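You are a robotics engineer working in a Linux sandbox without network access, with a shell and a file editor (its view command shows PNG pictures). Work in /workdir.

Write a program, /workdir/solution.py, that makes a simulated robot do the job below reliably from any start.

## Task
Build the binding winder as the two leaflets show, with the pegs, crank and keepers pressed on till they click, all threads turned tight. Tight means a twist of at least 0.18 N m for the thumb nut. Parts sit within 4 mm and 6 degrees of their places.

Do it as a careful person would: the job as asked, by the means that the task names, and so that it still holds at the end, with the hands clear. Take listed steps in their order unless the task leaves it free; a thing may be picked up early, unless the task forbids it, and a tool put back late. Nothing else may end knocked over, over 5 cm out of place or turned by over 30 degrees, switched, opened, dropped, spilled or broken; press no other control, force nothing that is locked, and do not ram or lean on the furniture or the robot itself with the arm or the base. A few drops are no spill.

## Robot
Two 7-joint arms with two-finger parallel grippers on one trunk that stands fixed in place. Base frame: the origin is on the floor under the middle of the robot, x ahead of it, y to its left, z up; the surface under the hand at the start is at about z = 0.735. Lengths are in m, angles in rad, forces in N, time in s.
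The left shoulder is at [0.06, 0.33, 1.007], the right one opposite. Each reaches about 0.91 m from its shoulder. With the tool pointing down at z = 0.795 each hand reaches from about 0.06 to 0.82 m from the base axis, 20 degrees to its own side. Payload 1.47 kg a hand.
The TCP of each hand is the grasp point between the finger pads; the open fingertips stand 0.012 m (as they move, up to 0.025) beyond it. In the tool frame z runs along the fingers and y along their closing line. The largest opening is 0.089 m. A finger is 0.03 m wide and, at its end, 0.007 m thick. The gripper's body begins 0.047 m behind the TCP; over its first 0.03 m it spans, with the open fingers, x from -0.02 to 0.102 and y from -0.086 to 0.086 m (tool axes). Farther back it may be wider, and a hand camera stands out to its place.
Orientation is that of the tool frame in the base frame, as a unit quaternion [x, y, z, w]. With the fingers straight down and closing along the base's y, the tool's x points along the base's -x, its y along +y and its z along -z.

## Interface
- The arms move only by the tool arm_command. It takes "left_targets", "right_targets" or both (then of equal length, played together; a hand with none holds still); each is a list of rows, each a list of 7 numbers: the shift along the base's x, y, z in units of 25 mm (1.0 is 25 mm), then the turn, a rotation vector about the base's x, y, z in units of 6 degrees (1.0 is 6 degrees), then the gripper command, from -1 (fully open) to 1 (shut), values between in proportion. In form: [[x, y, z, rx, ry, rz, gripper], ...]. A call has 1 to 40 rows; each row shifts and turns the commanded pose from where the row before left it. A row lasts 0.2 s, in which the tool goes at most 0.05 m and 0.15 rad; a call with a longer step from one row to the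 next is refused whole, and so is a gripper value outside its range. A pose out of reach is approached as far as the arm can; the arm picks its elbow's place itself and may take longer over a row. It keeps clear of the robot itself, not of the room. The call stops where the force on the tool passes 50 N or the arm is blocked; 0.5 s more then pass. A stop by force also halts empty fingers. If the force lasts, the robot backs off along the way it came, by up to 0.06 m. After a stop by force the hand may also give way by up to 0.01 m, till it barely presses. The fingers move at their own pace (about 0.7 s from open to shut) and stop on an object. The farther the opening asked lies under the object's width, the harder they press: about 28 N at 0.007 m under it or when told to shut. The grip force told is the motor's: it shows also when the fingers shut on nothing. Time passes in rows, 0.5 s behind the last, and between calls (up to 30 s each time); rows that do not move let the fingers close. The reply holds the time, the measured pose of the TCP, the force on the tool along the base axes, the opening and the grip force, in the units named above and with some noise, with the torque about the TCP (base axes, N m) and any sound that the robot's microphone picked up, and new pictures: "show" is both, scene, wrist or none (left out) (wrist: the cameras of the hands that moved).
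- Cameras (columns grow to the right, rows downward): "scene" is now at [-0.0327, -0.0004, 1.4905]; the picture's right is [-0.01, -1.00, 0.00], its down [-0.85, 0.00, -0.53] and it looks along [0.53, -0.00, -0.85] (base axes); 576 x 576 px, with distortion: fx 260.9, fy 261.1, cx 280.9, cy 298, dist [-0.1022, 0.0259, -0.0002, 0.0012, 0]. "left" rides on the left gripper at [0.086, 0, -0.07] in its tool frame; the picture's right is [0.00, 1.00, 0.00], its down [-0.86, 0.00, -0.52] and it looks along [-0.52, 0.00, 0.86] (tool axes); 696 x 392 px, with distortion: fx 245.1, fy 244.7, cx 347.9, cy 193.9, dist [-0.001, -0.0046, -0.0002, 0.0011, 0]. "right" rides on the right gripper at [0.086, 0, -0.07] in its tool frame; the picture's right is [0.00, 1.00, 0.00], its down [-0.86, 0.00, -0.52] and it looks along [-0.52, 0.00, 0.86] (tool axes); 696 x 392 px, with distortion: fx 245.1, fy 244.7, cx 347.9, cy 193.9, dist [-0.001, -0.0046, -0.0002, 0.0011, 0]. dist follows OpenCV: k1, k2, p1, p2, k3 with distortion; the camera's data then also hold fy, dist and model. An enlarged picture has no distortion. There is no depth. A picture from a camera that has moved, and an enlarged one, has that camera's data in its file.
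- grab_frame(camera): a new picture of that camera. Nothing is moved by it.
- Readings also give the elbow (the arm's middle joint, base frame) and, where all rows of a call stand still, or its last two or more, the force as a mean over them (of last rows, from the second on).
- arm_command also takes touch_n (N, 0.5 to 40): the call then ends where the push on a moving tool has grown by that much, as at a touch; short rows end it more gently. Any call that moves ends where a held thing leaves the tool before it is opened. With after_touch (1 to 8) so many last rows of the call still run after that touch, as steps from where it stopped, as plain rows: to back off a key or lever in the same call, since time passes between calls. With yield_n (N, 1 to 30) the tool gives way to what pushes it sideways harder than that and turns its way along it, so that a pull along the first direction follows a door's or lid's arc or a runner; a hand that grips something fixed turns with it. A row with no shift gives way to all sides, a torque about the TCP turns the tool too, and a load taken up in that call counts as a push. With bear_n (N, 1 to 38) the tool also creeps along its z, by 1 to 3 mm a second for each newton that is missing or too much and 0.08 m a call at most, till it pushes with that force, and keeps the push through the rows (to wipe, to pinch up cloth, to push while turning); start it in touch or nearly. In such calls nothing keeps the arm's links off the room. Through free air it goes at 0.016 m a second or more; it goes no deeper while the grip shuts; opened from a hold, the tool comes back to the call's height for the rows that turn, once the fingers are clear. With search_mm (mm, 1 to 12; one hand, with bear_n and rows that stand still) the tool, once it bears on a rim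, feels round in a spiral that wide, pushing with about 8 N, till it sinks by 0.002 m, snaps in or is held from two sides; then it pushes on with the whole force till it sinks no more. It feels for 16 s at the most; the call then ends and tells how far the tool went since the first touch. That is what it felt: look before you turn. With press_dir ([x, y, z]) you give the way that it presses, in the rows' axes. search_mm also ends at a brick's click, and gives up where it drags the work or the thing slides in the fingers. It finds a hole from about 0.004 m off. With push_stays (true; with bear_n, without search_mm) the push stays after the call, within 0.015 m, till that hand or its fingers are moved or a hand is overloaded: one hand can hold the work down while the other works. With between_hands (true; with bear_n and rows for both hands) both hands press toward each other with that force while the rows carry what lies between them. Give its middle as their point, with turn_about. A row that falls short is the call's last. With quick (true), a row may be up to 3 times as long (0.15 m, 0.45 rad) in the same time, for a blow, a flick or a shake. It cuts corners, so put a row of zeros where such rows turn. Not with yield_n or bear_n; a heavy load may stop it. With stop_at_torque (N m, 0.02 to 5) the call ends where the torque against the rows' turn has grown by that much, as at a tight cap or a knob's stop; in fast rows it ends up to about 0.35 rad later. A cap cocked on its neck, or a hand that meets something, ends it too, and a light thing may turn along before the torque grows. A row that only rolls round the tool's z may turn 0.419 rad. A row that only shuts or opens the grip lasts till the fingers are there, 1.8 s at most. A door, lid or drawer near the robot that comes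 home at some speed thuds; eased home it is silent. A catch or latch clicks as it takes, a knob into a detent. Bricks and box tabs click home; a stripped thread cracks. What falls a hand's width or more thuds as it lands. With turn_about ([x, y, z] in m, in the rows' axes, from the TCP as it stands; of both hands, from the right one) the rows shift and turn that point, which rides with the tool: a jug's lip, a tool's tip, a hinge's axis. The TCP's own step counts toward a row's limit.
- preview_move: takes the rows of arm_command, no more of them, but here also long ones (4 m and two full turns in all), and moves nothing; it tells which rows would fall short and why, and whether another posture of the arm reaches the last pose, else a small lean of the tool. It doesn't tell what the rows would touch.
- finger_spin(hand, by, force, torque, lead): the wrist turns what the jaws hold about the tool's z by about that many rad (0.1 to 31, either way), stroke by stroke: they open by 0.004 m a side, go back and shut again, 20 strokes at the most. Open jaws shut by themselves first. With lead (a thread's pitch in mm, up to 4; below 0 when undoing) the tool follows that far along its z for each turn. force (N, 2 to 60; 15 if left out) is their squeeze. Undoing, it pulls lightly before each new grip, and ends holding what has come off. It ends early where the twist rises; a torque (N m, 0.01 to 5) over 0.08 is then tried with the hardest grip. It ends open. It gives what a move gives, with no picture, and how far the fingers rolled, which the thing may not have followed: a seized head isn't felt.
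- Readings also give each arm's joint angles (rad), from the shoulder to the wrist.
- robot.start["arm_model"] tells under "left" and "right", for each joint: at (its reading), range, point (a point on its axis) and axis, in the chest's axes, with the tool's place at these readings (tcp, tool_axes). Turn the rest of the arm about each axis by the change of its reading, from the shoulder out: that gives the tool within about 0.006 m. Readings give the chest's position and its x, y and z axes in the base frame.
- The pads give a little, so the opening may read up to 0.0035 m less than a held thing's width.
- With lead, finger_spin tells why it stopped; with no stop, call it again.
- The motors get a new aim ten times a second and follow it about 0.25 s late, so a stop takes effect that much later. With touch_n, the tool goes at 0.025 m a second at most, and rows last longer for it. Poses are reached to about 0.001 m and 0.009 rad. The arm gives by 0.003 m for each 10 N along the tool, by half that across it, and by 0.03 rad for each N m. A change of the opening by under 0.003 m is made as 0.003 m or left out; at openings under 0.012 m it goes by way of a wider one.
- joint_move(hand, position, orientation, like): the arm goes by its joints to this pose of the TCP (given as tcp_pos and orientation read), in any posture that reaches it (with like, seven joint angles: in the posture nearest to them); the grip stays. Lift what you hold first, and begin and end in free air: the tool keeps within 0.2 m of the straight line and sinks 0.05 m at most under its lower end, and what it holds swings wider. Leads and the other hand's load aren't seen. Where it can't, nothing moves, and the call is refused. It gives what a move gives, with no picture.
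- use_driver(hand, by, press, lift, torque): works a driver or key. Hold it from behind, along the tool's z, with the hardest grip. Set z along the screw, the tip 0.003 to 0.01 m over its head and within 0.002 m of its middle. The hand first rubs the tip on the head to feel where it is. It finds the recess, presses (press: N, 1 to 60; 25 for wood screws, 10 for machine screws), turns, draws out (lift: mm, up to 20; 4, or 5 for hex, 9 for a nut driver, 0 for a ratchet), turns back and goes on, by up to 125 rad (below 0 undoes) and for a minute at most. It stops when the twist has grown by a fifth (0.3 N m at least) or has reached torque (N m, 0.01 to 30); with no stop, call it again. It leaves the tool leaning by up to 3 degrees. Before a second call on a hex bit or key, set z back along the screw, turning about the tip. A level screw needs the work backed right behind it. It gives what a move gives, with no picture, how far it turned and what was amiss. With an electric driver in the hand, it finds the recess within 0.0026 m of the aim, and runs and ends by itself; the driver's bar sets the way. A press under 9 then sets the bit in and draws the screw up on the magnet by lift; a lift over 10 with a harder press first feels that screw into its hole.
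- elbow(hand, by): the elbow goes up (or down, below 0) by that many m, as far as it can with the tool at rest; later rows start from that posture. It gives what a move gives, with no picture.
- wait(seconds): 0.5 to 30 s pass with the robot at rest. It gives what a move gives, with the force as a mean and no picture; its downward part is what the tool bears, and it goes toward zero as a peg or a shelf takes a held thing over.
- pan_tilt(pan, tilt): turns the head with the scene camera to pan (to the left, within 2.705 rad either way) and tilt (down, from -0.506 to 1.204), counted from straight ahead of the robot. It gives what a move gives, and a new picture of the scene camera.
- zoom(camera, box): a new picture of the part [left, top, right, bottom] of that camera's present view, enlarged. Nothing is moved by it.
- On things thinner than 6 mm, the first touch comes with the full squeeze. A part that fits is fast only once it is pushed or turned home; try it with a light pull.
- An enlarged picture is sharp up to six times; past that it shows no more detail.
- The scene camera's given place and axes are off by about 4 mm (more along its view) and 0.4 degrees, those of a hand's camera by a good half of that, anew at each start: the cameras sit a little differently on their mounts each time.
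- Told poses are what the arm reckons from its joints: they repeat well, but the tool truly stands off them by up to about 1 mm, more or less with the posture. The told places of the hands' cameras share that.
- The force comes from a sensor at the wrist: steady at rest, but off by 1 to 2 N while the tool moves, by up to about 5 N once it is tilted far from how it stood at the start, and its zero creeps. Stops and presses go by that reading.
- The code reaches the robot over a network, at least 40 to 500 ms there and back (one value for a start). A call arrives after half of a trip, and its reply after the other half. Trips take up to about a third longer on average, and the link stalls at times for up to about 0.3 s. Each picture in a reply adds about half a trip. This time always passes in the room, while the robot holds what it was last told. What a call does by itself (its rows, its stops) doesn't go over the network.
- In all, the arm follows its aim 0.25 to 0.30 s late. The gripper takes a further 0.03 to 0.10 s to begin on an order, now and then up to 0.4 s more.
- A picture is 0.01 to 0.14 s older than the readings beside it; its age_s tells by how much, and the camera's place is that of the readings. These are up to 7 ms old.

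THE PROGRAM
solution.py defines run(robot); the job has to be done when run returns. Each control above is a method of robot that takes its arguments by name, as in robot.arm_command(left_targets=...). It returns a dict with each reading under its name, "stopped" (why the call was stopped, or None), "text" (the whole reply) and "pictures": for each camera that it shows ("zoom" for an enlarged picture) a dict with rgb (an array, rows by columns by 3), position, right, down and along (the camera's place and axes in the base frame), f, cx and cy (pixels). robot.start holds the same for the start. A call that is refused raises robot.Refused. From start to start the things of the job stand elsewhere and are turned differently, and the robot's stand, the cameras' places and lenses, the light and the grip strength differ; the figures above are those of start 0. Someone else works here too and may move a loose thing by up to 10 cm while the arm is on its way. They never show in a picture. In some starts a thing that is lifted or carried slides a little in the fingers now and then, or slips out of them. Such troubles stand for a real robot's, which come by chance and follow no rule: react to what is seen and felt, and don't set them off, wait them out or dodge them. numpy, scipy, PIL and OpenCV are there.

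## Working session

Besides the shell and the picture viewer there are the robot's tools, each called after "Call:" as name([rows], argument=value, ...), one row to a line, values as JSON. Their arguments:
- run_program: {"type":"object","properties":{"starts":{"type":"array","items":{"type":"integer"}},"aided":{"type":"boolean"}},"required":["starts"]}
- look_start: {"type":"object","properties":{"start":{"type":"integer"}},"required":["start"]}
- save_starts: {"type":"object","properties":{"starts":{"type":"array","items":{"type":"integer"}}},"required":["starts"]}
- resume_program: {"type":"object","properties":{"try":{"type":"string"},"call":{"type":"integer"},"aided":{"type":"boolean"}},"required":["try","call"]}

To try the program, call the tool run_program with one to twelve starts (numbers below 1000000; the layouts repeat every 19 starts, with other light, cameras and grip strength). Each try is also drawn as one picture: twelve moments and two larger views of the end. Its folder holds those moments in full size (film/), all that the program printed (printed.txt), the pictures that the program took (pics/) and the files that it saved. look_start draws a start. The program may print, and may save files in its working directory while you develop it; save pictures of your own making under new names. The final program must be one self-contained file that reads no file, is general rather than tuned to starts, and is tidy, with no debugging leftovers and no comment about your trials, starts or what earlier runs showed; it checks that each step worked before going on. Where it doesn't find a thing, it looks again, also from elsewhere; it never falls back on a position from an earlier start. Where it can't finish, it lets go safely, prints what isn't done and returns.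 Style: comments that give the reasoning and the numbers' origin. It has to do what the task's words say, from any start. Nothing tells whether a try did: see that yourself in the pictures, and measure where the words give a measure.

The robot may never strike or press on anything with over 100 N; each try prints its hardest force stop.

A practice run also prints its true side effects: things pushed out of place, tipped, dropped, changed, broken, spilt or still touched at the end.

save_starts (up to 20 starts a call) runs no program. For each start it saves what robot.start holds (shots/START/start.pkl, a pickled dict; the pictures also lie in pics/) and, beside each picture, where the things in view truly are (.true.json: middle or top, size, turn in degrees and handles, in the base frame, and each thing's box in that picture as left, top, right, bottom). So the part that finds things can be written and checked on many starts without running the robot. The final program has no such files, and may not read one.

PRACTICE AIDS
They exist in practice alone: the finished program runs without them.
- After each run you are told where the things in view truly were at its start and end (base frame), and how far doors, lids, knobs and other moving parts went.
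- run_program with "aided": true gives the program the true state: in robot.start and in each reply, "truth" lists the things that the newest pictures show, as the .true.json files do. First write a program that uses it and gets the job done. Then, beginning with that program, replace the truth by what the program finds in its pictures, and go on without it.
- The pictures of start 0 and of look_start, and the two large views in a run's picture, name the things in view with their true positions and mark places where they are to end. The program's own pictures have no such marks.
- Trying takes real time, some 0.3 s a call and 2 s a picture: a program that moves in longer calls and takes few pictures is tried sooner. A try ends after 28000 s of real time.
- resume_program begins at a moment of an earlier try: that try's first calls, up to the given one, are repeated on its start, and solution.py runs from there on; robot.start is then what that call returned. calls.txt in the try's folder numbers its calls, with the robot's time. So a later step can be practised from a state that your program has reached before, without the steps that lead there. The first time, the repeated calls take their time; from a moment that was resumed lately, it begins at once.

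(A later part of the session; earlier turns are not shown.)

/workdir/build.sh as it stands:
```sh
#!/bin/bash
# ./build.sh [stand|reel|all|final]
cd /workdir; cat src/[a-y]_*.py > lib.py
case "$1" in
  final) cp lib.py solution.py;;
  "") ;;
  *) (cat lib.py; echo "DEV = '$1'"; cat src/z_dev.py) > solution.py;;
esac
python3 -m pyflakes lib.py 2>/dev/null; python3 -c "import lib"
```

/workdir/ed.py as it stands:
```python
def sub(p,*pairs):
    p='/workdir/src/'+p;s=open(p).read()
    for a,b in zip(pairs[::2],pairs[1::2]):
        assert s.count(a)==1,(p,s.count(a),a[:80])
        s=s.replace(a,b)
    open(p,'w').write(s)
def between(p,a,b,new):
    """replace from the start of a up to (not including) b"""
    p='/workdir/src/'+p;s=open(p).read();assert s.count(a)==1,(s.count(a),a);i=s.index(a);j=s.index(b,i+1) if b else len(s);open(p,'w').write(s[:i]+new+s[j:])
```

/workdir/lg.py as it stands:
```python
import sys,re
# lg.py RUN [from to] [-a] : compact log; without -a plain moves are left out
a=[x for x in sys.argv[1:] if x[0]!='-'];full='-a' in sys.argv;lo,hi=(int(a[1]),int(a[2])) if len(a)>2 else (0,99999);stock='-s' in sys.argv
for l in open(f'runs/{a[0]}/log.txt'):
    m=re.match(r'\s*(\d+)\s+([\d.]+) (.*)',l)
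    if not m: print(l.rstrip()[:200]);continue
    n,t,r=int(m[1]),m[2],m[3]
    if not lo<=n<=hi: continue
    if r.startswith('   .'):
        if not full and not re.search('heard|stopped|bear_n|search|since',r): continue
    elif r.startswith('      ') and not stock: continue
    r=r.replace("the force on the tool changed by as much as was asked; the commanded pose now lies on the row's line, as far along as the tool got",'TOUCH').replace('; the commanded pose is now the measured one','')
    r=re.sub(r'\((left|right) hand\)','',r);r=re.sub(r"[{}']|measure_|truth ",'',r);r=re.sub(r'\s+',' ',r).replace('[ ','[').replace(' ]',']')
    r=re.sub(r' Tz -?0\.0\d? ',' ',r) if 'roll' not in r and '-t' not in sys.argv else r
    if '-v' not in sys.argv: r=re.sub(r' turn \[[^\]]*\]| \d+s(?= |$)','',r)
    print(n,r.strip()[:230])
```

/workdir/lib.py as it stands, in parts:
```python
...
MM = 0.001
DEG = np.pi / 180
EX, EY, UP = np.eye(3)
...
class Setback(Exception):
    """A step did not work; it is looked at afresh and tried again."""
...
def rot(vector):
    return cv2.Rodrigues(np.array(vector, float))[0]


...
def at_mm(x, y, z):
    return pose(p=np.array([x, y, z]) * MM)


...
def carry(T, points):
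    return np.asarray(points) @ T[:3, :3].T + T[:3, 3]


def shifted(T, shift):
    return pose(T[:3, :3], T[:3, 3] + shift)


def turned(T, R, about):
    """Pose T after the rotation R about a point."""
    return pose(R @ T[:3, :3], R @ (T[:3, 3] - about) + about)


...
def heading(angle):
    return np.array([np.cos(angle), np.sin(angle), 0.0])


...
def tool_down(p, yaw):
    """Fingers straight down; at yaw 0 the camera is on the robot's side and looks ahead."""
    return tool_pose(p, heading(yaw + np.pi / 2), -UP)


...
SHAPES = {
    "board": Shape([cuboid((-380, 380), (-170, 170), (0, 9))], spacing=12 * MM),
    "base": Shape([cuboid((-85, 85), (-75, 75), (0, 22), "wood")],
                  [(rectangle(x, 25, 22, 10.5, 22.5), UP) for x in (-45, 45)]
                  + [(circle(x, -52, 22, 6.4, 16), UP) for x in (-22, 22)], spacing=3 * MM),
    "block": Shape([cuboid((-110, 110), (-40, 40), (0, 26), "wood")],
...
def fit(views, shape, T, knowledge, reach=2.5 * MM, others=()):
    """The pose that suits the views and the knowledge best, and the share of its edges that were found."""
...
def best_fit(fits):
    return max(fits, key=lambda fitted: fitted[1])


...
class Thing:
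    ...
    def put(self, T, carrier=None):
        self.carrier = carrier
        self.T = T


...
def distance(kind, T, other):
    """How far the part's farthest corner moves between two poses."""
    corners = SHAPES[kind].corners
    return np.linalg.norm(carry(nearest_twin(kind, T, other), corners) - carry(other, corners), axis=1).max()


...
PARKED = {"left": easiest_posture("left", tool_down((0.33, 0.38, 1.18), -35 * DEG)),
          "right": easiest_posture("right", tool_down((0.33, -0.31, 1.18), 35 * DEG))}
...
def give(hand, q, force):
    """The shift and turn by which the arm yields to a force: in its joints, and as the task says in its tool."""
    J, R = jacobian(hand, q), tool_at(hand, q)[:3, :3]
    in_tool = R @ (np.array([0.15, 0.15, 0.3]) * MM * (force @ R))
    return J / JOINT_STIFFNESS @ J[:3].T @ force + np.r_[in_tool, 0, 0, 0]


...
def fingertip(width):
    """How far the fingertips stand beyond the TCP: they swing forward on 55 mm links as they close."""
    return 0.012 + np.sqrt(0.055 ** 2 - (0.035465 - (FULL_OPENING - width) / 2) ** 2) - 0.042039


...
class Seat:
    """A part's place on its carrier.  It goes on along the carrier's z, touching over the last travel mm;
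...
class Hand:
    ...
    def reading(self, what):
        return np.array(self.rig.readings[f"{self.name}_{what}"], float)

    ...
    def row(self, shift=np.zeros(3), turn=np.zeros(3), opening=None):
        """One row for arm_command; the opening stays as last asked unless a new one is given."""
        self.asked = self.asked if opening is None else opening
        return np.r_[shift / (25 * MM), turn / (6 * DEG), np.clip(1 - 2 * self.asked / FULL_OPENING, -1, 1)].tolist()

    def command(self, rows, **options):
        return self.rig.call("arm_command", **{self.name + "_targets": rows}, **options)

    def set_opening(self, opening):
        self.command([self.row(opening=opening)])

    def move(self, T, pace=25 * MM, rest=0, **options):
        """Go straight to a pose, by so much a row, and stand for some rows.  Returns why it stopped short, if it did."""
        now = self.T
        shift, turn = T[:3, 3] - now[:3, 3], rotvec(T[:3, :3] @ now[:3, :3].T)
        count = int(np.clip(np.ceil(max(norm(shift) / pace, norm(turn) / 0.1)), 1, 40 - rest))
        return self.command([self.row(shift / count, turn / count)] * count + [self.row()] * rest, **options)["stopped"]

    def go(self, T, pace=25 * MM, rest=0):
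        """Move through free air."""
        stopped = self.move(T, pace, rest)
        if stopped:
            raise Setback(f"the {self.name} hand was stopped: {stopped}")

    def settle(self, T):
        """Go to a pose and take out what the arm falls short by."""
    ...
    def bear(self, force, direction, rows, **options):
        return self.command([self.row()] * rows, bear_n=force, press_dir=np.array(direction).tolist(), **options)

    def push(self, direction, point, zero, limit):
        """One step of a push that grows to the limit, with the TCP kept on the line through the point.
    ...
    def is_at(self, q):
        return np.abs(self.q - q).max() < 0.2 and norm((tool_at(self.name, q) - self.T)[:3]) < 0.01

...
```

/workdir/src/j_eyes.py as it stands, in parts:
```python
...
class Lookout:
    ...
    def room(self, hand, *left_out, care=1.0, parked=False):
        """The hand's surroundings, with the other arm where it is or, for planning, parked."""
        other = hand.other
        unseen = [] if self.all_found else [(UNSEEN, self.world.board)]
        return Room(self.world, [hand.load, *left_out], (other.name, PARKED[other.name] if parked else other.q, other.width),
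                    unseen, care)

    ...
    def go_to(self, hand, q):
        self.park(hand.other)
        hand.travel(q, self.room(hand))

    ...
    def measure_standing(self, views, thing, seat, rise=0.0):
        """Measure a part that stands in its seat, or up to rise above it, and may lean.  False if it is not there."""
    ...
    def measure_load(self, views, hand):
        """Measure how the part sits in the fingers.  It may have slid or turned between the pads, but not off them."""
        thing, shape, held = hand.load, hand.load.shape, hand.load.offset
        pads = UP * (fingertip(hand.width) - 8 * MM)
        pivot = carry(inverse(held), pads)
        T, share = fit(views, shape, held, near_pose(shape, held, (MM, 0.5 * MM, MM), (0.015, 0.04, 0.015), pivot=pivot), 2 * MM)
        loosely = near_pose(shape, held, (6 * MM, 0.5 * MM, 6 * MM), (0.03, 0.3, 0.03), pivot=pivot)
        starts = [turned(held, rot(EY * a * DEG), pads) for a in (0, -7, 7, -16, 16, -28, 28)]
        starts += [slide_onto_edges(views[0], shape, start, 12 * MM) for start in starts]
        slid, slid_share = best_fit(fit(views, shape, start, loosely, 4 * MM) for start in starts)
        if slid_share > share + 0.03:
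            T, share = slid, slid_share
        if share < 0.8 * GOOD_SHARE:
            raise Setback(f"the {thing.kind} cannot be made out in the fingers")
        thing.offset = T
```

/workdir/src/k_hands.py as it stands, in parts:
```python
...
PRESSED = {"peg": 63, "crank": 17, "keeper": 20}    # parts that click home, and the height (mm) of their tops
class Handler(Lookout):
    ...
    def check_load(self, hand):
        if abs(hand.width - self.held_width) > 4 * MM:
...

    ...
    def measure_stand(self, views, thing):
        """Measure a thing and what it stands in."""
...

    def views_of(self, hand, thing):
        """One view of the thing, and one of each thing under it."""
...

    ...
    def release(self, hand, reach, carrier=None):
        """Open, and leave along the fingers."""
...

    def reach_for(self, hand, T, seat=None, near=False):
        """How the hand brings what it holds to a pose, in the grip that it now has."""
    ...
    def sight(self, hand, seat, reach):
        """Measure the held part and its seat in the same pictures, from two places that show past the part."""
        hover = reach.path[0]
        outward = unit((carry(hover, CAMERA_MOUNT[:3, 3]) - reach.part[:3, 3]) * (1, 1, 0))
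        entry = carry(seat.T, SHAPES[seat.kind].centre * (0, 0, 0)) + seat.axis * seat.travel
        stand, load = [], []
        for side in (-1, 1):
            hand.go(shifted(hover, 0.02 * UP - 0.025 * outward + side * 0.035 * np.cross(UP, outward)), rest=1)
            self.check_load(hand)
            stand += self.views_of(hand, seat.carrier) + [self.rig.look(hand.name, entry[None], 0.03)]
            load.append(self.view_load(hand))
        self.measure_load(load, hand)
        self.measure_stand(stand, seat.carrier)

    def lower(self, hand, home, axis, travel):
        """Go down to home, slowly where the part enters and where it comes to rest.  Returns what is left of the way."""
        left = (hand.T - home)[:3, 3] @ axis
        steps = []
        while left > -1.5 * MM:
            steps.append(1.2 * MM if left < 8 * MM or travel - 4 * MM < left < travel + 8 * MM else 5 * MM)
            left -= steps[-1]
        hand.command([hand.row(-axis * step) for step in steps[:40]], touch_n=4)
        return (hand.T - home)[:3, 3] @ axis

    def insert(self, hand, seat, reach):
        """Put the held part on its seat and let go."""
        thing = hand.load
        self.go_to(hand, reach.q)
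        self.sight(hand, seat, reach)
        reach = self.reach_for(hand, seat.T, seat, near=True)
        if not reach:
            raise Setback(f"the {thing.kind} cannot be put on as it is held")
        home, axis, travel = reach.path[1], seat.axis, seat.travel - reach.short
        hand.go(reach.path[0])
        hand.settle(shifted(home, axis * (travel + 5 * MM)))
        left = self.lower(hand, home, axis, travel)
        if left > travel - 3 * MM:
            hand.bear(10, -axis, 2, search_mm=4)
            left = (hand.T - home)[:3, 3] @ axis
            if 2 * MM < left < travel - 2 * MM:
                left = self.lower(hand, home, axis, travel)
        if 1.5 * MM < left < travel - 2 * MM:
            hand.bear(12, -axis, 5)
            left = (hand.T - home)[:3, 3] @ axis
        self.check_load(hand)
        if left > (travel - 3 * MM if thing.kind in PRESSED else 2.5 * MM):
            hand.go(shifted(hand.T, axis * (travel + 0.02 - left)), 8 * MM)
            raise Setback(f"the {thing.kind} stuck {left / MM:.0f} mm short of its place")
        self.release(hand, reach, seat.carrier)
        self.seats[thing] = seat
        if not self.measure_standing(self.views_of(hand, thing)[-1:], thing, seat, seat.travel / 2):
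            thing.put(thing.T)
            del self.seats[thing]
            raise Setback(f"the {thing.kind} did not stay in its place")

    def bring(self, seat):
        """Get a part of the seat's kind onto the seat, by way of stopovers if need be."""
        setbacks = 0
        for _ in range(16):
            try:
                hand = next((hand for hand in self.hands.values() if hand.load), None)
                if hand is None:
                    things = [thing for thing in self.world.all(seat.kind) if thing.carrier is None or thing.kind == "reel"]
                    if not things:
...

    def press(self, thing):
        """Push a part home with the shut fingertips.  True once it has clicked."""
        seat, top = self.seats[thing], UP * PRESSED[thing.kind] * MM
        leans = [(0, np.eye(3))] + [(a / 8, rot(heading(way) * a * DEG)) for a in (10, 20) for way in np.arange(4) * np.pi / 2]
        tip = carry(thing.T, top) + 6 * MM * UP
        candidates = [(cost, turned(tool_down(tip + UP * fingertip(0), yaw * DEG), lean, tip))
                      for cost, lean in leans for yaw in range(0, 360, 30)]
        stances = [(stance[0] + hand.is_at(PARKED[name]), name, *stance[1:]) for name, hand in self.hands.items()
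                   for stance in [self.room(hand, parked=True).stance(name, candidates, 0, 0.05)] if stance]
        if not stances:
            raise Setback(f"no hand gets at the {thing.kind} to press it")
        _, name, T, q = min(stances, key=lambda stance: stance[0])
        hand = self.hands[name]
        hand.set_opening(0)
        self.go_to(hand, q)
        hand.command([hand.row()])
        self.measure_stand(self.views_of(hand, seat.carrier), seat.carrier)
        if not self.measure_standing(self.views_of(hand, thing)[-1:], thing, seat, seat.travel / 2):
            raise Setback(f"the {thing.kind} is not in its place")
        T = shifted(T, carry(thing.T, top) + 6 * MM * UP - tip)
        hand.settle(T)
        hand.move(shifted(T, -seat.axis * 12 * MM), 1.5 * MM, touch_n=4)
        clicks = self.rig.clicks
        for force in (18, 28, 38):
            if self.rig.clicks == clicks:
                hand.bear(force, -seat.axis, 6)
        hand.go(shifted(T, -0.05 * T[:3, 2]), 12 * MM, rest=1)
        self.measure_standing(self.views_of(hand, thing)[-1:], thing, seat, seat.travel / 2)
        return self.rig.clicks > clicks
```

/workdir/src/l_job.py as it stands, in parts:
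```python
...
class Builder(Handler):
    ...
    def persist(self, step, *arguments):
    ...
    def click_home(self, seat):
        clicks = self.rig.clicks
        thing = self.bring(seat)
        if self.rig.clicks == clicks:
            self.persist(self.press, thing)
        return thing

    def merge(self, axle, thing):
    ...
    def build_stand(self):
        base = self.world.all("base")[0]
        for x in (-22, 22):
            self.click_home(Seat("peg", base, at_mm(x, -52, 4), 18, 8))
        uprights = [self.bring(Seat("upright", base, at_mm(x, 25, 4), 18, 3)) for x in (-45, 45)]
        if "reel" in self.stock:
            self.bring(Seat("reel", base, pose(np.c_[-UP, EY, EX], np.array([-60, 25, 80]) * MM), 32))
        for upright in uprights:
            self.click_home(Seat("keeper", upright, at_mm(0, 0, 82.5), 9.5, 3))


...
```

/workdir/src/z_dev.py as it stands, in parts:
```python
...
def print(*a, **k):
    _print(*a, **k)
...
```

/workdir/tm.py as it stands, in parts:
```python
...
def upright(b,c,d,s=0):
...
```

```bash
cd /workdir; python3 - <<'E'
from ed import *
sub('j_eyes.py','''        slid, slid_share = best_fit(fit(views, shape, start, loosely, 4 * MM) for start in starts)
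        if slid_share > share + 0.03:
            T, share = slid, slid_share
''','''        # The farther the part would have slid, the better that has to fit.
        fits = [(T, share)] + [fit(views, shape, start, loosely, 4 * MM) for start in starts]
        T, share = max(fits, key=lambda f: f[1] - min(0.12, 15 * distance(thing.kind, f[0], T)))
''')
between('k_hands.py','    def lower(','    def bring(','''    def lower(self, hand, home, axis, travel):
        """Go down to home, slowly where the part enters and where it comes to rest.  Returns what is left of the way."""
        left = (hand.T - home)[:3, 3] @ axis
        # A first touch is often just a chamfer nudging the part over, so a firmer one follows while it goes on.
        for touch in (4, 7, 7, 7):
            steps, before = [], left
            while left > -3 * MM:
                steps.append(1.2 * MM if left < 8 * MM or travel - 4 * MM < left < travel + 8 * MM else 5 * MM)
                left -= steps[-1]
            hand.command([hand.row(-axis * step) for step in steps[:40]] + [hand.row()] * (not steps), touch_n=touch)
            left = (hand.T - home)[:3, 3] @ axis
            if left < 1.2 * MM or (touch > 4 and before - left < 1.2 * MM):
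                break
        return left

    def insert(self, hand, seat, reach):
        """Put the held part on its seat and let go."""
        thing = hand.load
        self.go_to(hand, reach.q)
        self.sight(hand, seat, reach)
        reach = self.reach_for(hand, seat.T, seat, near=True)
        if not reach:
            raise Setback(f"the {thing.kind} cannot be put on as it is held")
        home, axis, travel = reach.path[1], seat.axis, seat.travel - reach.short
        hand.go(reach.path[0])
        hand.settle(shifted(home, axis * (travel + 5 * MM)))
        left = self.lower(hand, home, axis, travel)
        if left > travel - 3 * MM:
            hand.bear(10, -axis, 2, search_mm=4)
            left = (hand.T - home)[:3, 3] @ axis
            if 1.2 * MM < left < travel - 2 * MM:
                left = self.lower(hand, home, axis, travel)
        self.check_load(hand)
        if left > min(travel - 3 * MM, 12 * MM):
            hand.go(shifted(hand.T, axis * (travel + 0.02 - left)), 8 * MM)
            raise Setback(f"the {thing.kind} stuck {left / MM:.0f} mm short of its place")
        self.release(hand, reach, seat.carrier)
        self.seats[thing] = seat
        rise = 5 * MM if thing.kind in PRESSED else max(0, left - 2 * MM)
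        if not self.measure_standing(self.views_of(hand, thing)[-1:], thing, seat, rise):
            thing.put(thing.T)
            del self.seats[thing]
            raise Setback(f"the {thing.kind} did not stay in its place")

''')
between('k_hands.py','    def press(',None,'''    def pressing_stance(self, thing, tip):
        """The hand, tool pose and posture for bringing the shut fingertips to a point over the thing."""
        leans = [(0, np.eye(3))] + [(a / 8, rot(heading(way) * a * DEG)) for a in (10, 20) for way in np.arange(4) * np.pi / 2]
        candidates = [(cost, turned(tool_down(tip + UP * fingertip(0), yaw * DEG), lean, tip))
                      for cost, lean in leans for yaw in range(0, 360, 30)]
        stances = [(stance[0] + hand.is_at(PARKED[name]), hand, *stance[1:]) for name, hand in self.hands.items()
                   for stance in [self.room(hand, parked=True).stance(name, candidates, 0, 0.05)] if stance]
        if not stances:
            raise Setback(f"no hand gets at the {thing.kind} to press it")
        return min(stances, key=lambda stance: stance[0])[1:]

    def press(self, thing):
        """Push a part home with the shut fingertips.  True once it has clicked."""
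        seat, top = self.seats[thing], UP * PRESSED[thing.kind] * MM
        tip = carry(thing.T, top) + 7 * MM * UP
        hand, T, q = self.pressing_stance(thing, tip)
        hand.set_opening(0)
        self.go_to(hand, q)
        hand.command([hand.row()])
        self.measure_stand(self.views_of(hand, seat.carrier), seat.carrier)
        if not self.measure_standing(self.views_of(hand, thing)[-1:], thing, seat, 5 * MM):
            raise Setback(f"the {thing.kind} is not in its place")
        hand.settle(shifted(T, carry(thing.T, top) + 7 * MM * UP - tip))
        zero, clicks = hand.reading("force"), self.rig.clicks
        hand.move(shifted(hand.T, -16 * MM * UP), 1.5 * MM, touch_n=3)
        # A peg leans in its hole, and the axle under the crank in its own; the fingertips draw them upright.
        foot = {"peg": thing, "crank": thing.carrier}.get(thing.kind)
        lean = (carry(thing.T, top) - self.seats[foot].T[:3, 3]) * (1, 1, 0) if foot else np.zeros(3)
        line = hand.T[:3, 3] - lean
        hand.move(shifted(hand.T, -lean - UP * MM), 2 * MM, rest=2)
        # Ten steps reach 40 N, over the 35 N that the stiffest fit takes; then the push sways to free a cocked part.
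        for step in range(24):
            if self.rig.clicks == clicks:
                hand.push(-UP, line + heading(step) * 2 * MM * (step > 11), zero, 40)
        relief = give(hand.name, hand.q, hand.reading("force") - zero)
        hand.command([hand.row(relief[:3] / 2, relief[3:] / 2)] * 2)
        hand.go(shifted(hand.T, -0.05 * hand.T[:3, 2]), 12 * MM, rest=1)
        clicked = self.rig.clicks > clicks
        self.measure_standing(self.views_of(hand, thing)[-1:], thing, seat, 0 if clicked else 5 * MM)
        return clicked
''')
sub('k_hands.py','entry = carry(seat.T, SHAPES[seat.kind].centre * (0, 0, 0)) + seat.axis * seat.travel','entry = seat.T[:3, 3] + seat.axis * seat.travel',
 'def pressing_stance(self, thing, tip):','def pressing_stance(self, thing, tip):')
sub('l_job.py','Seat("peg", base, at_mm(x, -52, 4), 18, 8)','Seat("peg", base, at_mm(x, -52, 6), 16, 6)','Seat("upright", base, at_mm(x, 25, 4), 18, 3)','Seat("upright", base, at_mm(x, 25, 6), 16, 3)',
 'np.array([-60, 25, 80]) * MM), 32)','np.array([-60, 25, 82]) * MM), 32)','at_mm(0, 0, 82.5), 9.5, 3)','at_mm(0, 0, 83), 9, 2)',
 '''        if self.rig.clicks == clicks:
            self.persist(self.press, thing)
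        return thing
''','''        if self.rig.clicks == clicks and not any(self.persist(self.press, thing) for _ in range(3)):
            print(f"The {thing.kind} was not heard to click.")
        return thing
''')
E
./build.sh all
```

```text
(no output)
```

Call:
run_program(starts=[3,0,1], aided=true)

```text
start 3: the program ran to its end; ended at 730 s after 388 calls; force stops 0; side effects: none; picture: runs/018_start3/film.png
truly, at the start (base frame, m): winder base middle [0.497, 0.069, 0.755], turned 39.0 degrees; forked upright middle [0.224, 0.169, 0.79], turned 166.0 degrees; forked upright middle [0.309, 0.45, 0.781], turned 115.0 degrees; reel axle middle [0.524, -0.136, 0.811], turned 162.0 degrees; binding roll middle [0.33, -0.074, 0.76], turned 71.0 degrees; reel disc middle [0.281, -0.213, 0.75], turned -69.0 degrees; fork keeper middle [0.257, 0.255, 0.754], turned 178.0 degrees; guide peg middle [0.255, 0.089, 0.751], turned -43.0 degrees; fork keeper middle [0.348, 0.006, 0.754], turned -164.0 degrees; guide peg middle [0.409, -0.07, 0.751], turned 159.0 degrees; thumb nut middle [0.331, 0.082, 0.75], turned -86.0 degrees; red crank middle [0.555, 0.376, 0.751], turned 165.0 degrees; spindle rest block middle [0.455, -0.19, 0.757], turned -90.0 degrees; winder project board middle [0.38, 0.05, 0.739], turned -90.0 degrees
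truly, at the end (base frame, m): winder base middle [0.497, 0.069, 0.755], turned 39.0 degrees; forked upright middle [0.224, 0.169, 0.79], turned 166.0 degrees; forked upright middle [0.309, 0.45, 0.781], turned 115.0 degrees; reel axle middle [0.457, -0.191, 0.815], turned -39.0 degrees; binding roll middle [0.457, -0.191, 0.801], turned -119.0 degrees; reel disc middle [0.457, -0.19, 0.823], turned -43.0 degrees; fork keeper middle [0.257, 0.255, 0.754], turned 178.0 degrees; guide peg middle [0.255, 0.088, 0.751], turned -44.0 degrees; fork keeper middle [0.348, 0.006, 0.754], turned -164.0 degrees; guide peg middle [0.409, -0.07, 0.751], turned 159.0 degrees; thumb nut middle [0.457, -0.19, 0.836], turned -85.0 degrees; red crank middle [0.474, -0.181, 0.888], turned 17.0 degrees
Trying again: the crank did not stay in its place
Trying again: the crank is not where it was
Trying again: the crank is not where it was
Trying again: the crank is not where it was
Trying again: the crank is not where it was
Trying again: the crank is not where it was
Trying again: the crank is not where it was
Trying again: the crank is not where it was
Not finished: the crank could not be put in its place.

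start 0: the program ran to its end; ended at 806 s after 508 calls; force stops 0; side effects: winder crank is still touched; picture: runs/018_start0/film.png
truly, at the start (base frame, m): winder base middle [0.428, -0.008, 0.755], turned -89.0 degrees; forked upright middle [0.433, 0.302, 0.79], turned 48.0 degrees; forked upright middle [0.366, 0.176, 0.79], turned 169.0 degrees; reel axle middle [0.588, -0.231, 0.811], turned -82.0 degrees; binding roll middle [0.31, -0.2, 0.76], turned 142.0 degrees; reel disc middle [0.375, -0.38, 0.75], turned 143.0 degrees; fork keeper middle [0.56, 0.011, 0.754], turned -176.0 degrees; guide peg middle [0.596, 0.158, 0.75], turned -131.0 degrees; fork keeper middle [0.283, 0.298, 0.754], turned -27.0 degrees; guide peg middle [0.464, -0.333, 0.751], turned -25.0 degrees; thumb nut middle [0.477, 0.435, 0.741], turned -158.0 degrees; red crank middle [0.527, 0.196, 0.753], turned -135.0 degrees; winder project board middle [0.438, -0.008, 0.739], turned -89.0 degrees; spindle rest block middle [0.517, -0.246, 0.757], turned -89.0 degrees; leaflet middle [0.767, 0.128, 0.868], turned -84.0 degrees; reel leaflet middle [0.791, -0.398, 0.855], turned -91.0 degrees
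truly, at the end (base frame, m): winder base middle [0.428, -0.009, 0.755], turned -89.0 degrees; forked upright middle [0.433, 0.301, 0.79], turned 48.0 degrees; forked upright middle [0.366, 0.175, 0.79], turned 169.0 degrees; reel axle middle [0.532, -0.252, 0.815], turned -86.0 degrees; binding roll middle [0.532, -0.253, 0.801], turned -9.0 degrees; reel disc middle [0.532, -0.253, 0.823], turned -5.0 degrees; fork keeper middle [0.56, 0.01, 0.754], turned -176.0 degrees; guide peg middle [0.596, 0.157, 0.75], turned -130.0 degrees; fork keeper middle [0.283, 0.297, 0.754], turned -27.0 degrees; guide peg middle [0.465, -0.334, 0.751], turned -25.0 degrees; thumb nut middle [0.532, -0.252, 0.836], turned 20.0 degrees; red crank middle [0.32, 0.387, 1.164], turned -125.0 degrees
Trying again: the fingers have lost the nut
Trying again: the block is not where it was
Trying again: the block is not where it was
Trying again: there is no place to put the crank down
Trying again: the block is not where it was
Trying again: the block is not where it was
Trying again: there is no place to put the crank down
Trying again: the block is not where it was
Trying again: the block is not where it was
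Not finished: the crank could not be put in its place.

start 1: the program ran to its end; ended at 965 s after 466 calls; force stops 0; side effects: none; picture: runs/018_start1/film.png
truly, at the start (base frame, m): winder base middle [0.661, -0.019, 0.755], turned -2.0 degrees; forked upright middle [0.746, 0.152, 0.75], turned -172.0 degrees; forked upright middle [0.38, 0.248, 0.79], turned 73.0 degrees; reel axle middle [0.417, -0.056, 0.811], turned 60.0 degrees; binding roll middle [0.46, -0.21, 0.76], turned -125.0 degrees; reel disc middle [0.42, -0.36, 0.75], turned 134.0 degrees; fork keeper middle [0.464, 0.229, 0.754], turned 41.0 degrees; guide peg middle [0.535, -0.132, 0.751], turned 164.0 degrees; fork keeper middle [0.403, 0.307, 0.754], turned -131.0 degrees; guide peg middle [0.67, -0.401, 0.742], turned -89.0 degrees; thumb nut middle [0.396, 0.1, 0.75], turned -42.0 degrees; red crank middle [0.684, 0.323, 0.753], turned -162.0 degrees; winder project board middle [0.53, 0.0, 0.739], turned -90.0 degrees; spindle rest block middle [0.605, -0.24, 0.757], turned -90.0 degrees
truly, at the end (base frame, m): winder base middle [0.661, -0.019, 0.755], turned -2.0 degrees; forked upright middle [0.746, 0.151, 0.749], turned -167.0 degrees; forked upright middle [0.38, 0.248, 0.79], turned 73.0 degrees; reel axle middle [0.607, -0.241, 0.815], turned 2.0 degrees; binding roll middle [0.607, -0.241, 0.801], turned -116.0 degrees; reel disc middle [0.608, -0.241, 0.823], turned 122.0 degrees; fork keeper middle [0.464, 0.229, 0.754], turned 41.0 degrees; guide peg middle [0.535, -0.133, 0.751], turned 164.0 degrees; fork keeper middle [0.403, 0.307, 0.754], turned -131.0 degrees; guide peg middle [0.67, -0.401, 0.742], turned -89.0 degrees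; thumb nut middle [0.608, -0.241, 0.836], turned 139.0 degrees; red crank middle [0.622, -0.226, 0.887], turned 51.0 degrees
Trying again: the block is not where it was
Trying again: the block is not where it was
Trying again: the block is not where it was
Trying again: the crank did not stay in its place
Trying again: the crank is not where it was
Trying again: the crank is not where it was
Trying again: the crank is not where it was
Trying again: the crank is not where it was
Trying again: the crank is not where it was
Trying again: the crank is not where it was
Not finished: the crank could not be put in its place.
```

```bash
cd /workdir; python3 lg.py 018_start3 38 999 | grep -v "refind b" | awk '/SCREW_NUT/{s=1} s&&/bear_n: [0-9]\./{next} {print}' | head -64 | cut -c1-200
```

```text
40 M5 refind axle True share 0.77 moved [0.8 0.2 0.1] | off [-0.3 0.6 0.2] tilt 0.1/0 yaw -4.3/162.0
49 INSERT axle
59 M6 load axle share 0.75 moved [-0.3 0.9 0.3] | off [-0.4 0.1 -0.1] tilt 0.2/0 yaw -118.9/-28.0
59 M7 flat block share 0.91 moved [0.3 0.5 0.5] | off [0.3 0.5 0.7] tilt 0.2/0 yaw 90.1/-90.0
65 . a r 19 touch_n: 4 [455.1 -189.3 875.9] F [0.1, -0.1, 0.2] w 9.7 stopped in row 19 : TOUCH
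70 M8 standing axle True share 0.72 moved [0.7 -0.1 0.6] seat off [-0.5 -0.6 -0.1] | off [1. -0.1 0.5] tilt 0.2/0 yaw -121.9/-29.0
70 PLAN M9 roll r w56 tilt30 az157 c0.2 short0 open72 care1 -> r w56 tilt30 az-32 c0.4 short0 open72 care1 seat real 189
70 TAKE roll
74 M10 refind roll True share 0.86 moved [0.5 0.9 -0.1] | off [0. 0.9 -0.1] tilt 0.0/0 yaw 6.7/71.0
82 INSERT roll
95 M11 load roll share 0.88 moved [0.7 0.3 1.] | off [0.4 -0.3 -0.8] tilt 0.4/1 yaw 147.8/-114.0
95 M12 flat block share 0.87 moved [-0.5 -0.5 -1.3] | off [-0.2 -0. -0.6] tilt 0.1/0 yaw 90.1/-90.0
95 M13 standing axle True share 0.72 moved [-0.5 0.2 0.1] seat off [-0.4 -0.4 -0.] | off [0.2 -0.4 -0.6] tilt 0.1/0 yaw -116.8/-29.0
101 . a r 34 touch_n: 4 [445.4 -184. 819.] F [0.0, -0.2, 0.5] w 55.1 stopped in row 34 : TOUCH
107 M14 standing roll True share 0.85 moved [-0.9 -0.2 -0.4] seat off [-0.2 -0.7 0.1] | off [-0.3 0.2 -0.5] tilt 0.3/0 yaw 153.5/-108.0
107 PLAN M15 disc r w25 tilt0 az128 c0.4 short0 open41 care1 -> r w25 tilt0 az-28 c0.1 short0 open41 care1 seat real 260
107 TAKE disc
111 M16 refind disc True share 0.71 moved [0.9 -0.1 -0.] | off [0.5 -0.1 0.6] tilt 1.0/0 yaw -1.1/-69.0
120 INSERT disc
132 M17 load disc share 0.74 moved [-0.9 0.6 0.7] | off [-0.1 -0. -0.1] tilt 0.2/1 yaw -161.5/-35.0
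132 M18 flat block share 0.85 moved [0.4 0.6 0.4] | off [0.2 0.6 -0.2] tilt 0.3/0 yaw 90.2/-90.0
132 M19 standing axle+roll True share 0.67 moved [0. 0. -0.3] seat off [-0.1 -0.1 -0.3] | off [0.2 0.3 -0.6] tilt 0.2/0 yaw 155.7/-29.0
138 . a r 26 touch_n: 4 [455.7 -189. 849.2] F [0.2, -0.4, 0.9] w 25.7 stopped in row 26 : TOUCH
144 M20 standing disc True share 0.80 moved [0.3 -0.3 -0.3] seat off [-0.1 -0.3 -0.3] | off [0.4 -0.6 -0.3] tilt 0.6/0 yaw -162.5/-32.0
144 PLAN M21 nut r w30 tilt0 az-46 c0.3 short0 open46 care1 -> r w30 tilt0 az45 c0.0 short0 open46 care1 seat real 328
144 TAKE nut
148 M22 refind nut True share 0.78 moved [0.7 0.6 0.1] | off [0.2 0.7 0.1] tilt 0.2/0 yaw 5.0/-86.0
156 INSERT nut
168 M23 load nut share 0.73 moved [0.5 0.6 -0.2] | off [0.1 0.7 0.4] tilt 1.2/0 yaw 30.3/-71.0
168 M24 flat block share 0.87 moved [0.3 0.2 0.1] | off [0.6 0.7 -0.1] tilt 0.1/0 yaw 90.2/-90.0
168 M25 standing axle+disc True share 0.63 moved [-0.4 0.9 -0.3] seat off [1.5 0.7 -0.6] | off [0.5 1.3 -0.7] tilt 1.0/0 yaw -164.2/-29.0
174 . a r 21 touch_n: 4 [455.5 -189.6 866.4] F [0.0, -0.5, 0.1] w 29.7 stopped in row 20 : TOUCH
180 M26 standing nut True share 0.84 moved [0.5 0.4 -0.6] seat off [-0.8 0. 0.1] | off [0.5 0.3 -0.6] tilt 1.0/0 yaw 20.7/-70.0
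180 SCREW_NUT axle+disc nut
185 M27 flat block share 0.83 moved [0. 0.5 0.1] | off [0.6 1.2 0.] tilt 0.2/0 yaw 90.1/-90.0
185 M28 standing axle+disc True share 0.63 moved [0.4 0.1 -0.2] seat off [1. 0.5 -0.8] | off [-0.3 0.9 -0.8] tilt 0.5/0 yaw -161.8/-29.0
185 M29 standing nut True share 0.86 moved [-0.3 -0.6 0.1] seat off [-0.3 0.4 9.2] | off [0.3 0.6 -0.6] tilt 0.9/0 yaw 20.5/-70.0
200 . a l 4 bear_n: np.float64(6.6) [427.4 -139.7 800.2] F [-1.3, 2.6, 8.2] w 0.0
204 . a l 4 bear_n: np.float64(6.6) [426.4 -138.9 800.2] F [-0.4, 0.9, 6.9] w 0.0
208 . a l 4 bear_n: np.float64(6.6) [426.8 -138.4 800.3] F [-0.7, 2.0, 6.8] w 0.0
212 . a l 4 bear_n: np.float64(6.6) [425.7 -139.2 800.2] F [-0.8, 2.1, 6.2] w 0.0
216 . a l 4 bear_n: np.float64(6.6) [426.6 -139. 799.8] F [-0.5, 1.6, 6.5] w 0.0
220 . a l 4 bear_n: np.float64(6.6) [426.6 -138.5 799.8] F [-0.7, 0.8, 7.0] w 0.0
224 . a l 4 bear_n: np.float64(6.6) [425.4 -138.5 799.8] F [-1.4, 2.6, 7.5] w 0.0
228 . a l 4 bear_n: np.float64(6.6) [427. -139.6 799.6] F [-0.9, 1.9, 6.8] w 0.0
229 . a r 14 stop_at_torque: 0.07 [455.4 -187.8 858.8] F [-0.9, 1.1, 0.2] Tz -0.14 w 30.8 stopped in row 6 : the torque grew by the amount asked
232 . a l 6 bear_n: np.float64(14.6) [428.1 -137.1 797.7] F [-2.8, 4.9, 14.7] w 0.0
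238 PLAN M30 crank l w57 tilt13 az-111 c0.3 short0 open73 care1 -> l w57 tilt75 az-69 c1.2 short0 open73 care1 seat real 807
238 TAKE crank
245 M31 refind crank True share 0.73 moved [-0.1 -2.3 -0.6] | off [-0.7 -1.3 -0.3] tilt 90.9/90 yaw 165.3/165.0
254 INSERT crank
268 M32 load crank share 0.83 moved [0.1 0.2 -1.3] | off [-0.2 1.1 0.1] tilt 1.3/1 yaw 20.4/20.0
268 M33 flat block share 0.57 moved [-0.1 -5.4 0.1] | off [-1.5 -0.2 0.1] tilt 0.1/0 yaw 89.9/-90.0
268 M34 standing axle+nut True share 0.66 moved [-3. 4.2 -1.2] seat off [1.1 -0.9 -1.] | off [-0.6 1. -1.1] tilt 4.4/5 yaw 17.5/-39.0
274 . a l 16 touch_n: 4 [460.2 -164.7 874.] F [0.8, -0.4, 1.2] w 56.7 stopped in row 15 : TOUCH
275 . a l 5 touch_n: 7 [460.5 -165.1 873.9] F [0.6, 0.1, 2.1] w 56.7 stopped in row 5 : TOUCH
281 M35 standing crank False share -0.41 moved [0. 0. 0.] seat off [0.7 -1.7 1.9] | off [-8.1 -1.4 0.6] tilt 4.5/4 yaw 17.4/17.0
281 PRINT Trying again: the crank did not stay in its place
282 TAKE_STOCK
290 PLAN M38 crank r w22 tilt13 az-65 c0.3 short0 open38 care1 -> r w22 tilt11 az115 c0.3 short0 open38 care1 seat real 931
290 TAKE crank
293 M39 refind crank False share 0.10 moved [0. 0. 0.] | off [103.7 -40.1 -127.] tilt 19.9/4 yaw 28.8/17.0
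297 M40 refind crank False share 0.09 moved [0. 0. 0.] | off [103.7 -40.1 -127.] tilt 19.9/4 yaw 28.8/17.0
297 PRINT Trying again: the crank is not where it was
```

```bash
cd /workdir; python3 lg.py 018_start3 229 238 -a -t | cut -c1-150; for s in 0 1; do python3 lg.py 018_start$s 38 999 | grep -E "raised|False|PRINT|PLAN|flat|standing (axle|crank)|TOUCH.*w [25][0-9]" | sed -n '/PLAN M[0-9]* nut/,$p' | head -24 | cut -c1-170; echo; done
```

```text
229 . a r 14 stop_at_torque: 0.07 [455.4 -187.8 858.8] F [-0.9, 1.1, 0.2] Tz -0.14 w 30.8 stopped in row 6 : the torque grew by the amount asked
230 . a l 1 [428.3 -136.7 802.2] F [0.9, -0.6, 0.5] Tz -0.04 w 0.0
231 . a r 9 [455.8 -187.8 858.8] F [-0.4, -0.4, 0.3] Tz -0.01 w 28.9
232 . a l 6 bear_n: np.float64(14.6) [428.1 -137.1 797.7] F [-2.8, 4.9, 14.7] Tz -0.05 w 0.0
233 . a r 3 [454.8 -187.7 858.6] F [-3.3, 0.2, 0.6] Tz 0.23 w 28.9
234 . a r 3 [454.8 -187.7 858.6] F [-3.6, 0.5, 0.5] Tz 0.3 w 28.9
235 . a l 1 [423. -141. 798.1] F [2.1, 0.6, 3.8] Tz 0.01 w 0.0
236 . a r 3 [455.8 -187.8 858.4] F [-0.4, -0.6, 0.0] Tz -0.02 w 44.0
237 . a r 4 [456. -187.9 939.3] F [-0.1, -0.8, 0.2] Tz -0.02 w 44.0
238 . a l 3 [400.4 -92.4 832.5] F [0.6, -0.5, 0.5] Tz -0.02 w 0.0
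238 PLAN M30 crank l w57 tilt13 az-111 c0.3 short0 open73 care1 -> l w57 tilt75 az-69 c1.2 short0 open73 care1 seat real 807
238 TAKE crank
140 PLAN M21 nut l w30 tilt30 az99 c0.5 short0 open46 care1 -> l w30 tilt30 az-46 c0.7 short0 open46 care1 seat real 314
165 M24 flat block share 0.89 moved [-0. 1.2 -0.2] | off [-0.6 0.8 0.3] tilt 0.1/0 yaw 90.7/-89.0
165 M25 standing axle+disc True share 0.65 moved [-0.4 -0.4 -0.4] seat off [-0.6 -0. -0.5] | off [-0.8 1. -0.2] tilt 0.2/0 yaw 42.6/-53.0
185 M27 flat block share 0.83 moved [0.1 -1.4 -0.1] | off [-0.5 -0.6 0.2] tilt 0.2/0 yaw 90.9/-89.0
185 M28 standing axle+disc True share 0.69 moved [0.7 -0. -0.4] seat off [-0.9 0.5 -0.9] | off [0.2 -0.4 -0.7] tilt 1.0/0 yaw 42.5/-53.0
307 PRINT Trying again: the fingers have lost the nut
326 M32 flat block share 0.83 moved [-0.6 0.1 0.1] | off [-0.1 0.6 0.2] tilt 0.2/0 yaw 91.3/-89.0
326 M33 standing axle+disc True share 0.66 moved [0.5 -0.5 -0.7] seat off [-0.8 1.3 -0.6] | off [-0.5 -0.8 -0.5] tilt 1.6/0 yaw 48.0/-76.0
357 PLAN M35 crank l w57 tilt5 az45 c0.4 short0 open73 care1 -> l w57 tilt90 az-20 c1.8 short0 open73 care1 seat real 1396
385 M38 flat block raised share -0.39 moved [0. 0. 0.] | off [-3.1 5.6 0.2] tilt 0.2/0 yaw 91.3/-89.0
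385 PRINT Trying again: the block is not where it was
406 M42 flat block raised share -0.46 moved [0. 0. 0.] | off [0. 0.3 0.1] tilt 0.1/0 yaw 90.9/-89.0
406 PRINT Trying again: the block is not where it was
415 PRINT Trying again: there is no place to put the crank down
435 M48 flat block raised share -0.47 moved [0. 0. 0.] | off [0.1 0.3 0.1] tilt 0.1/0 yaw 90.9/-89.0
435 PRINT Trying again: the block is not where it was
456 M52 flat block raised share -0.46 moved [0. 0. 0.] | off [0. 0.3 0.1] tilt 0.1/0 yaw 90.9/-89.0
456 PRINT Trying again: the block is not where it was
465 PRINT Trying again: there is no place to put the crank down
485 M58 flat block raised share -0.47 moved [0. 0. 0.] | off [0. 0.3 0.1] tilt 0.1/0 yaw 90.9/-89.0
485 PRINT Trying again: the block is not where it was
506 M62 flat block raised share -0.47 moved [0. 0. 0.] | off [0. 0.3 0.1] tilt 0.1/0 yaw 90.9/-89.0
506 PRINT Trying again: the block is not where it was
506 PRINT Not finished: the crank could not be put in its place.

200 PLAN M32 nut r w30 tilt0 az-27 c0.3 short0 open46 care1 -> r w30 tilt0 az-40 c0.1 short0 open46 care1 seat real 566
226 M35 flat block share 0.77 moved [0.3 0. -0.2] | off [0.2 0.2 0.6] tilt 0.4/0 yaw 90.2/-90.0
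226 M36 standing axle+disc True share 0.67 moved [0.2 -0.3 -0.] seat off [-0.9 -0.5 -0.6] | off [-1. -0.5 0.] tilt 0.7/0 yaw 38.0/21.0
242 M38 flat block share 0.81 moved [0.3 0.6 -0.3] | off [0.5 -0.3 0.3] tilt 0.2/0 yaw 90.1/-90.0
242 M39 standing axle+disc True share 0.72 moved [1.1 1.2 -0.4] seat off [0.8 -0.4 -0.9] | off [2. 0.5 -0.6] tilt 1.0/0 yaw 41.6/21.0
302 PLAN M41 crank l w57 tilt12 az-53 c0.6 short0 open73 care1 -> l w57 tilt75 az-44 c1.4 short0 open73 care1 seat real 1171
329 M44 flat block raised share -0.28 moved [0. 0. 0.] | off [0.5 3.7 0.3] tilt 0.2/0 yaw 90.1/-90.0
329 PRINT Trying again: the block is not where it was
350 M48 flat block share 0.51 moved [-0.4 2.3 0.9] | off [-0.5 1.6 1.1] tilt 1.2/0 yaw 89.6/-90.0
350 M49 standing axle+nut True share 0.58 moved [1.6 0.3 -1.4] seat off [1.2 -0.8 -1.5] | off [0.9 1.8 -0.4] tilt 1.0/0 yaw -129.1/2.0
362 M50 standing crank False share -0.47 moved [0. 0. 0.] seat off [0.8 0.2 0.7] | off [-7.1 -3.4 0.8] tilt 0.8/3 yaw 50.8/51.0
362 PRINT Trying again: the crank did not stay in its place
371 PLAN M53 crank r w22 tilt14 az55 c1.0 short0 open38 care1 -> r w22 tilt15 az25 c0.3 short0 open38 care1 seat real 1372
375 M54 refind crank False share 0.02 moved [0. 0. 0.] | off [140. -43. -132.8] tilt 0.8/3 yaw 55.2/51.0
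379 M55 refind crank False share 0.02 moved [0. 0. 0.] | off [140. -43. -132.8] tilt 0.8/3 yaw 55.2/51.0
379 PRINT Trying again: the crank is not where it was
388 PLAN M58 crank r w22 tilt14 az54 c1.0 short0 open38 care1 -> r w22 tilt15 az25 c0.3 short0 open38 care1 seat real 1427
392 M59 refind crank False share 0.03 moved [0. 0. 0.] | off [140.2 -42.7 -132.8] tilt 0.8/3 yaw 53.8/51.0
396 M60 refind crank False share 0.02 moved [0. 0. 0.] | off [140.2 -42.7 -132.8] tilt 0.8/3 yaw 53.8/51.0
396 PRINT Trying again: the crank is not where it was
405 PLAN M63 crank r w22 tilt14 az55 c1.0 short0 open38 care1 -> r w22 tilt15 az25 c0.3 short0 open38 care1 seat real 1487
409 M64 refind crank False share 0.03 moved [0. 0. 0.] | off [140. -42.9 -132.8] tilt 0.8/3 yaw 55.2/51.0
413 M65 refind crank False share 0.02 moved [0. 0. 0.] | off [140. -42.9 -132.8] tilt 0.8/3 yaw 55.2/51.0
413 PRINT Trying again: the crank is not where it was
```

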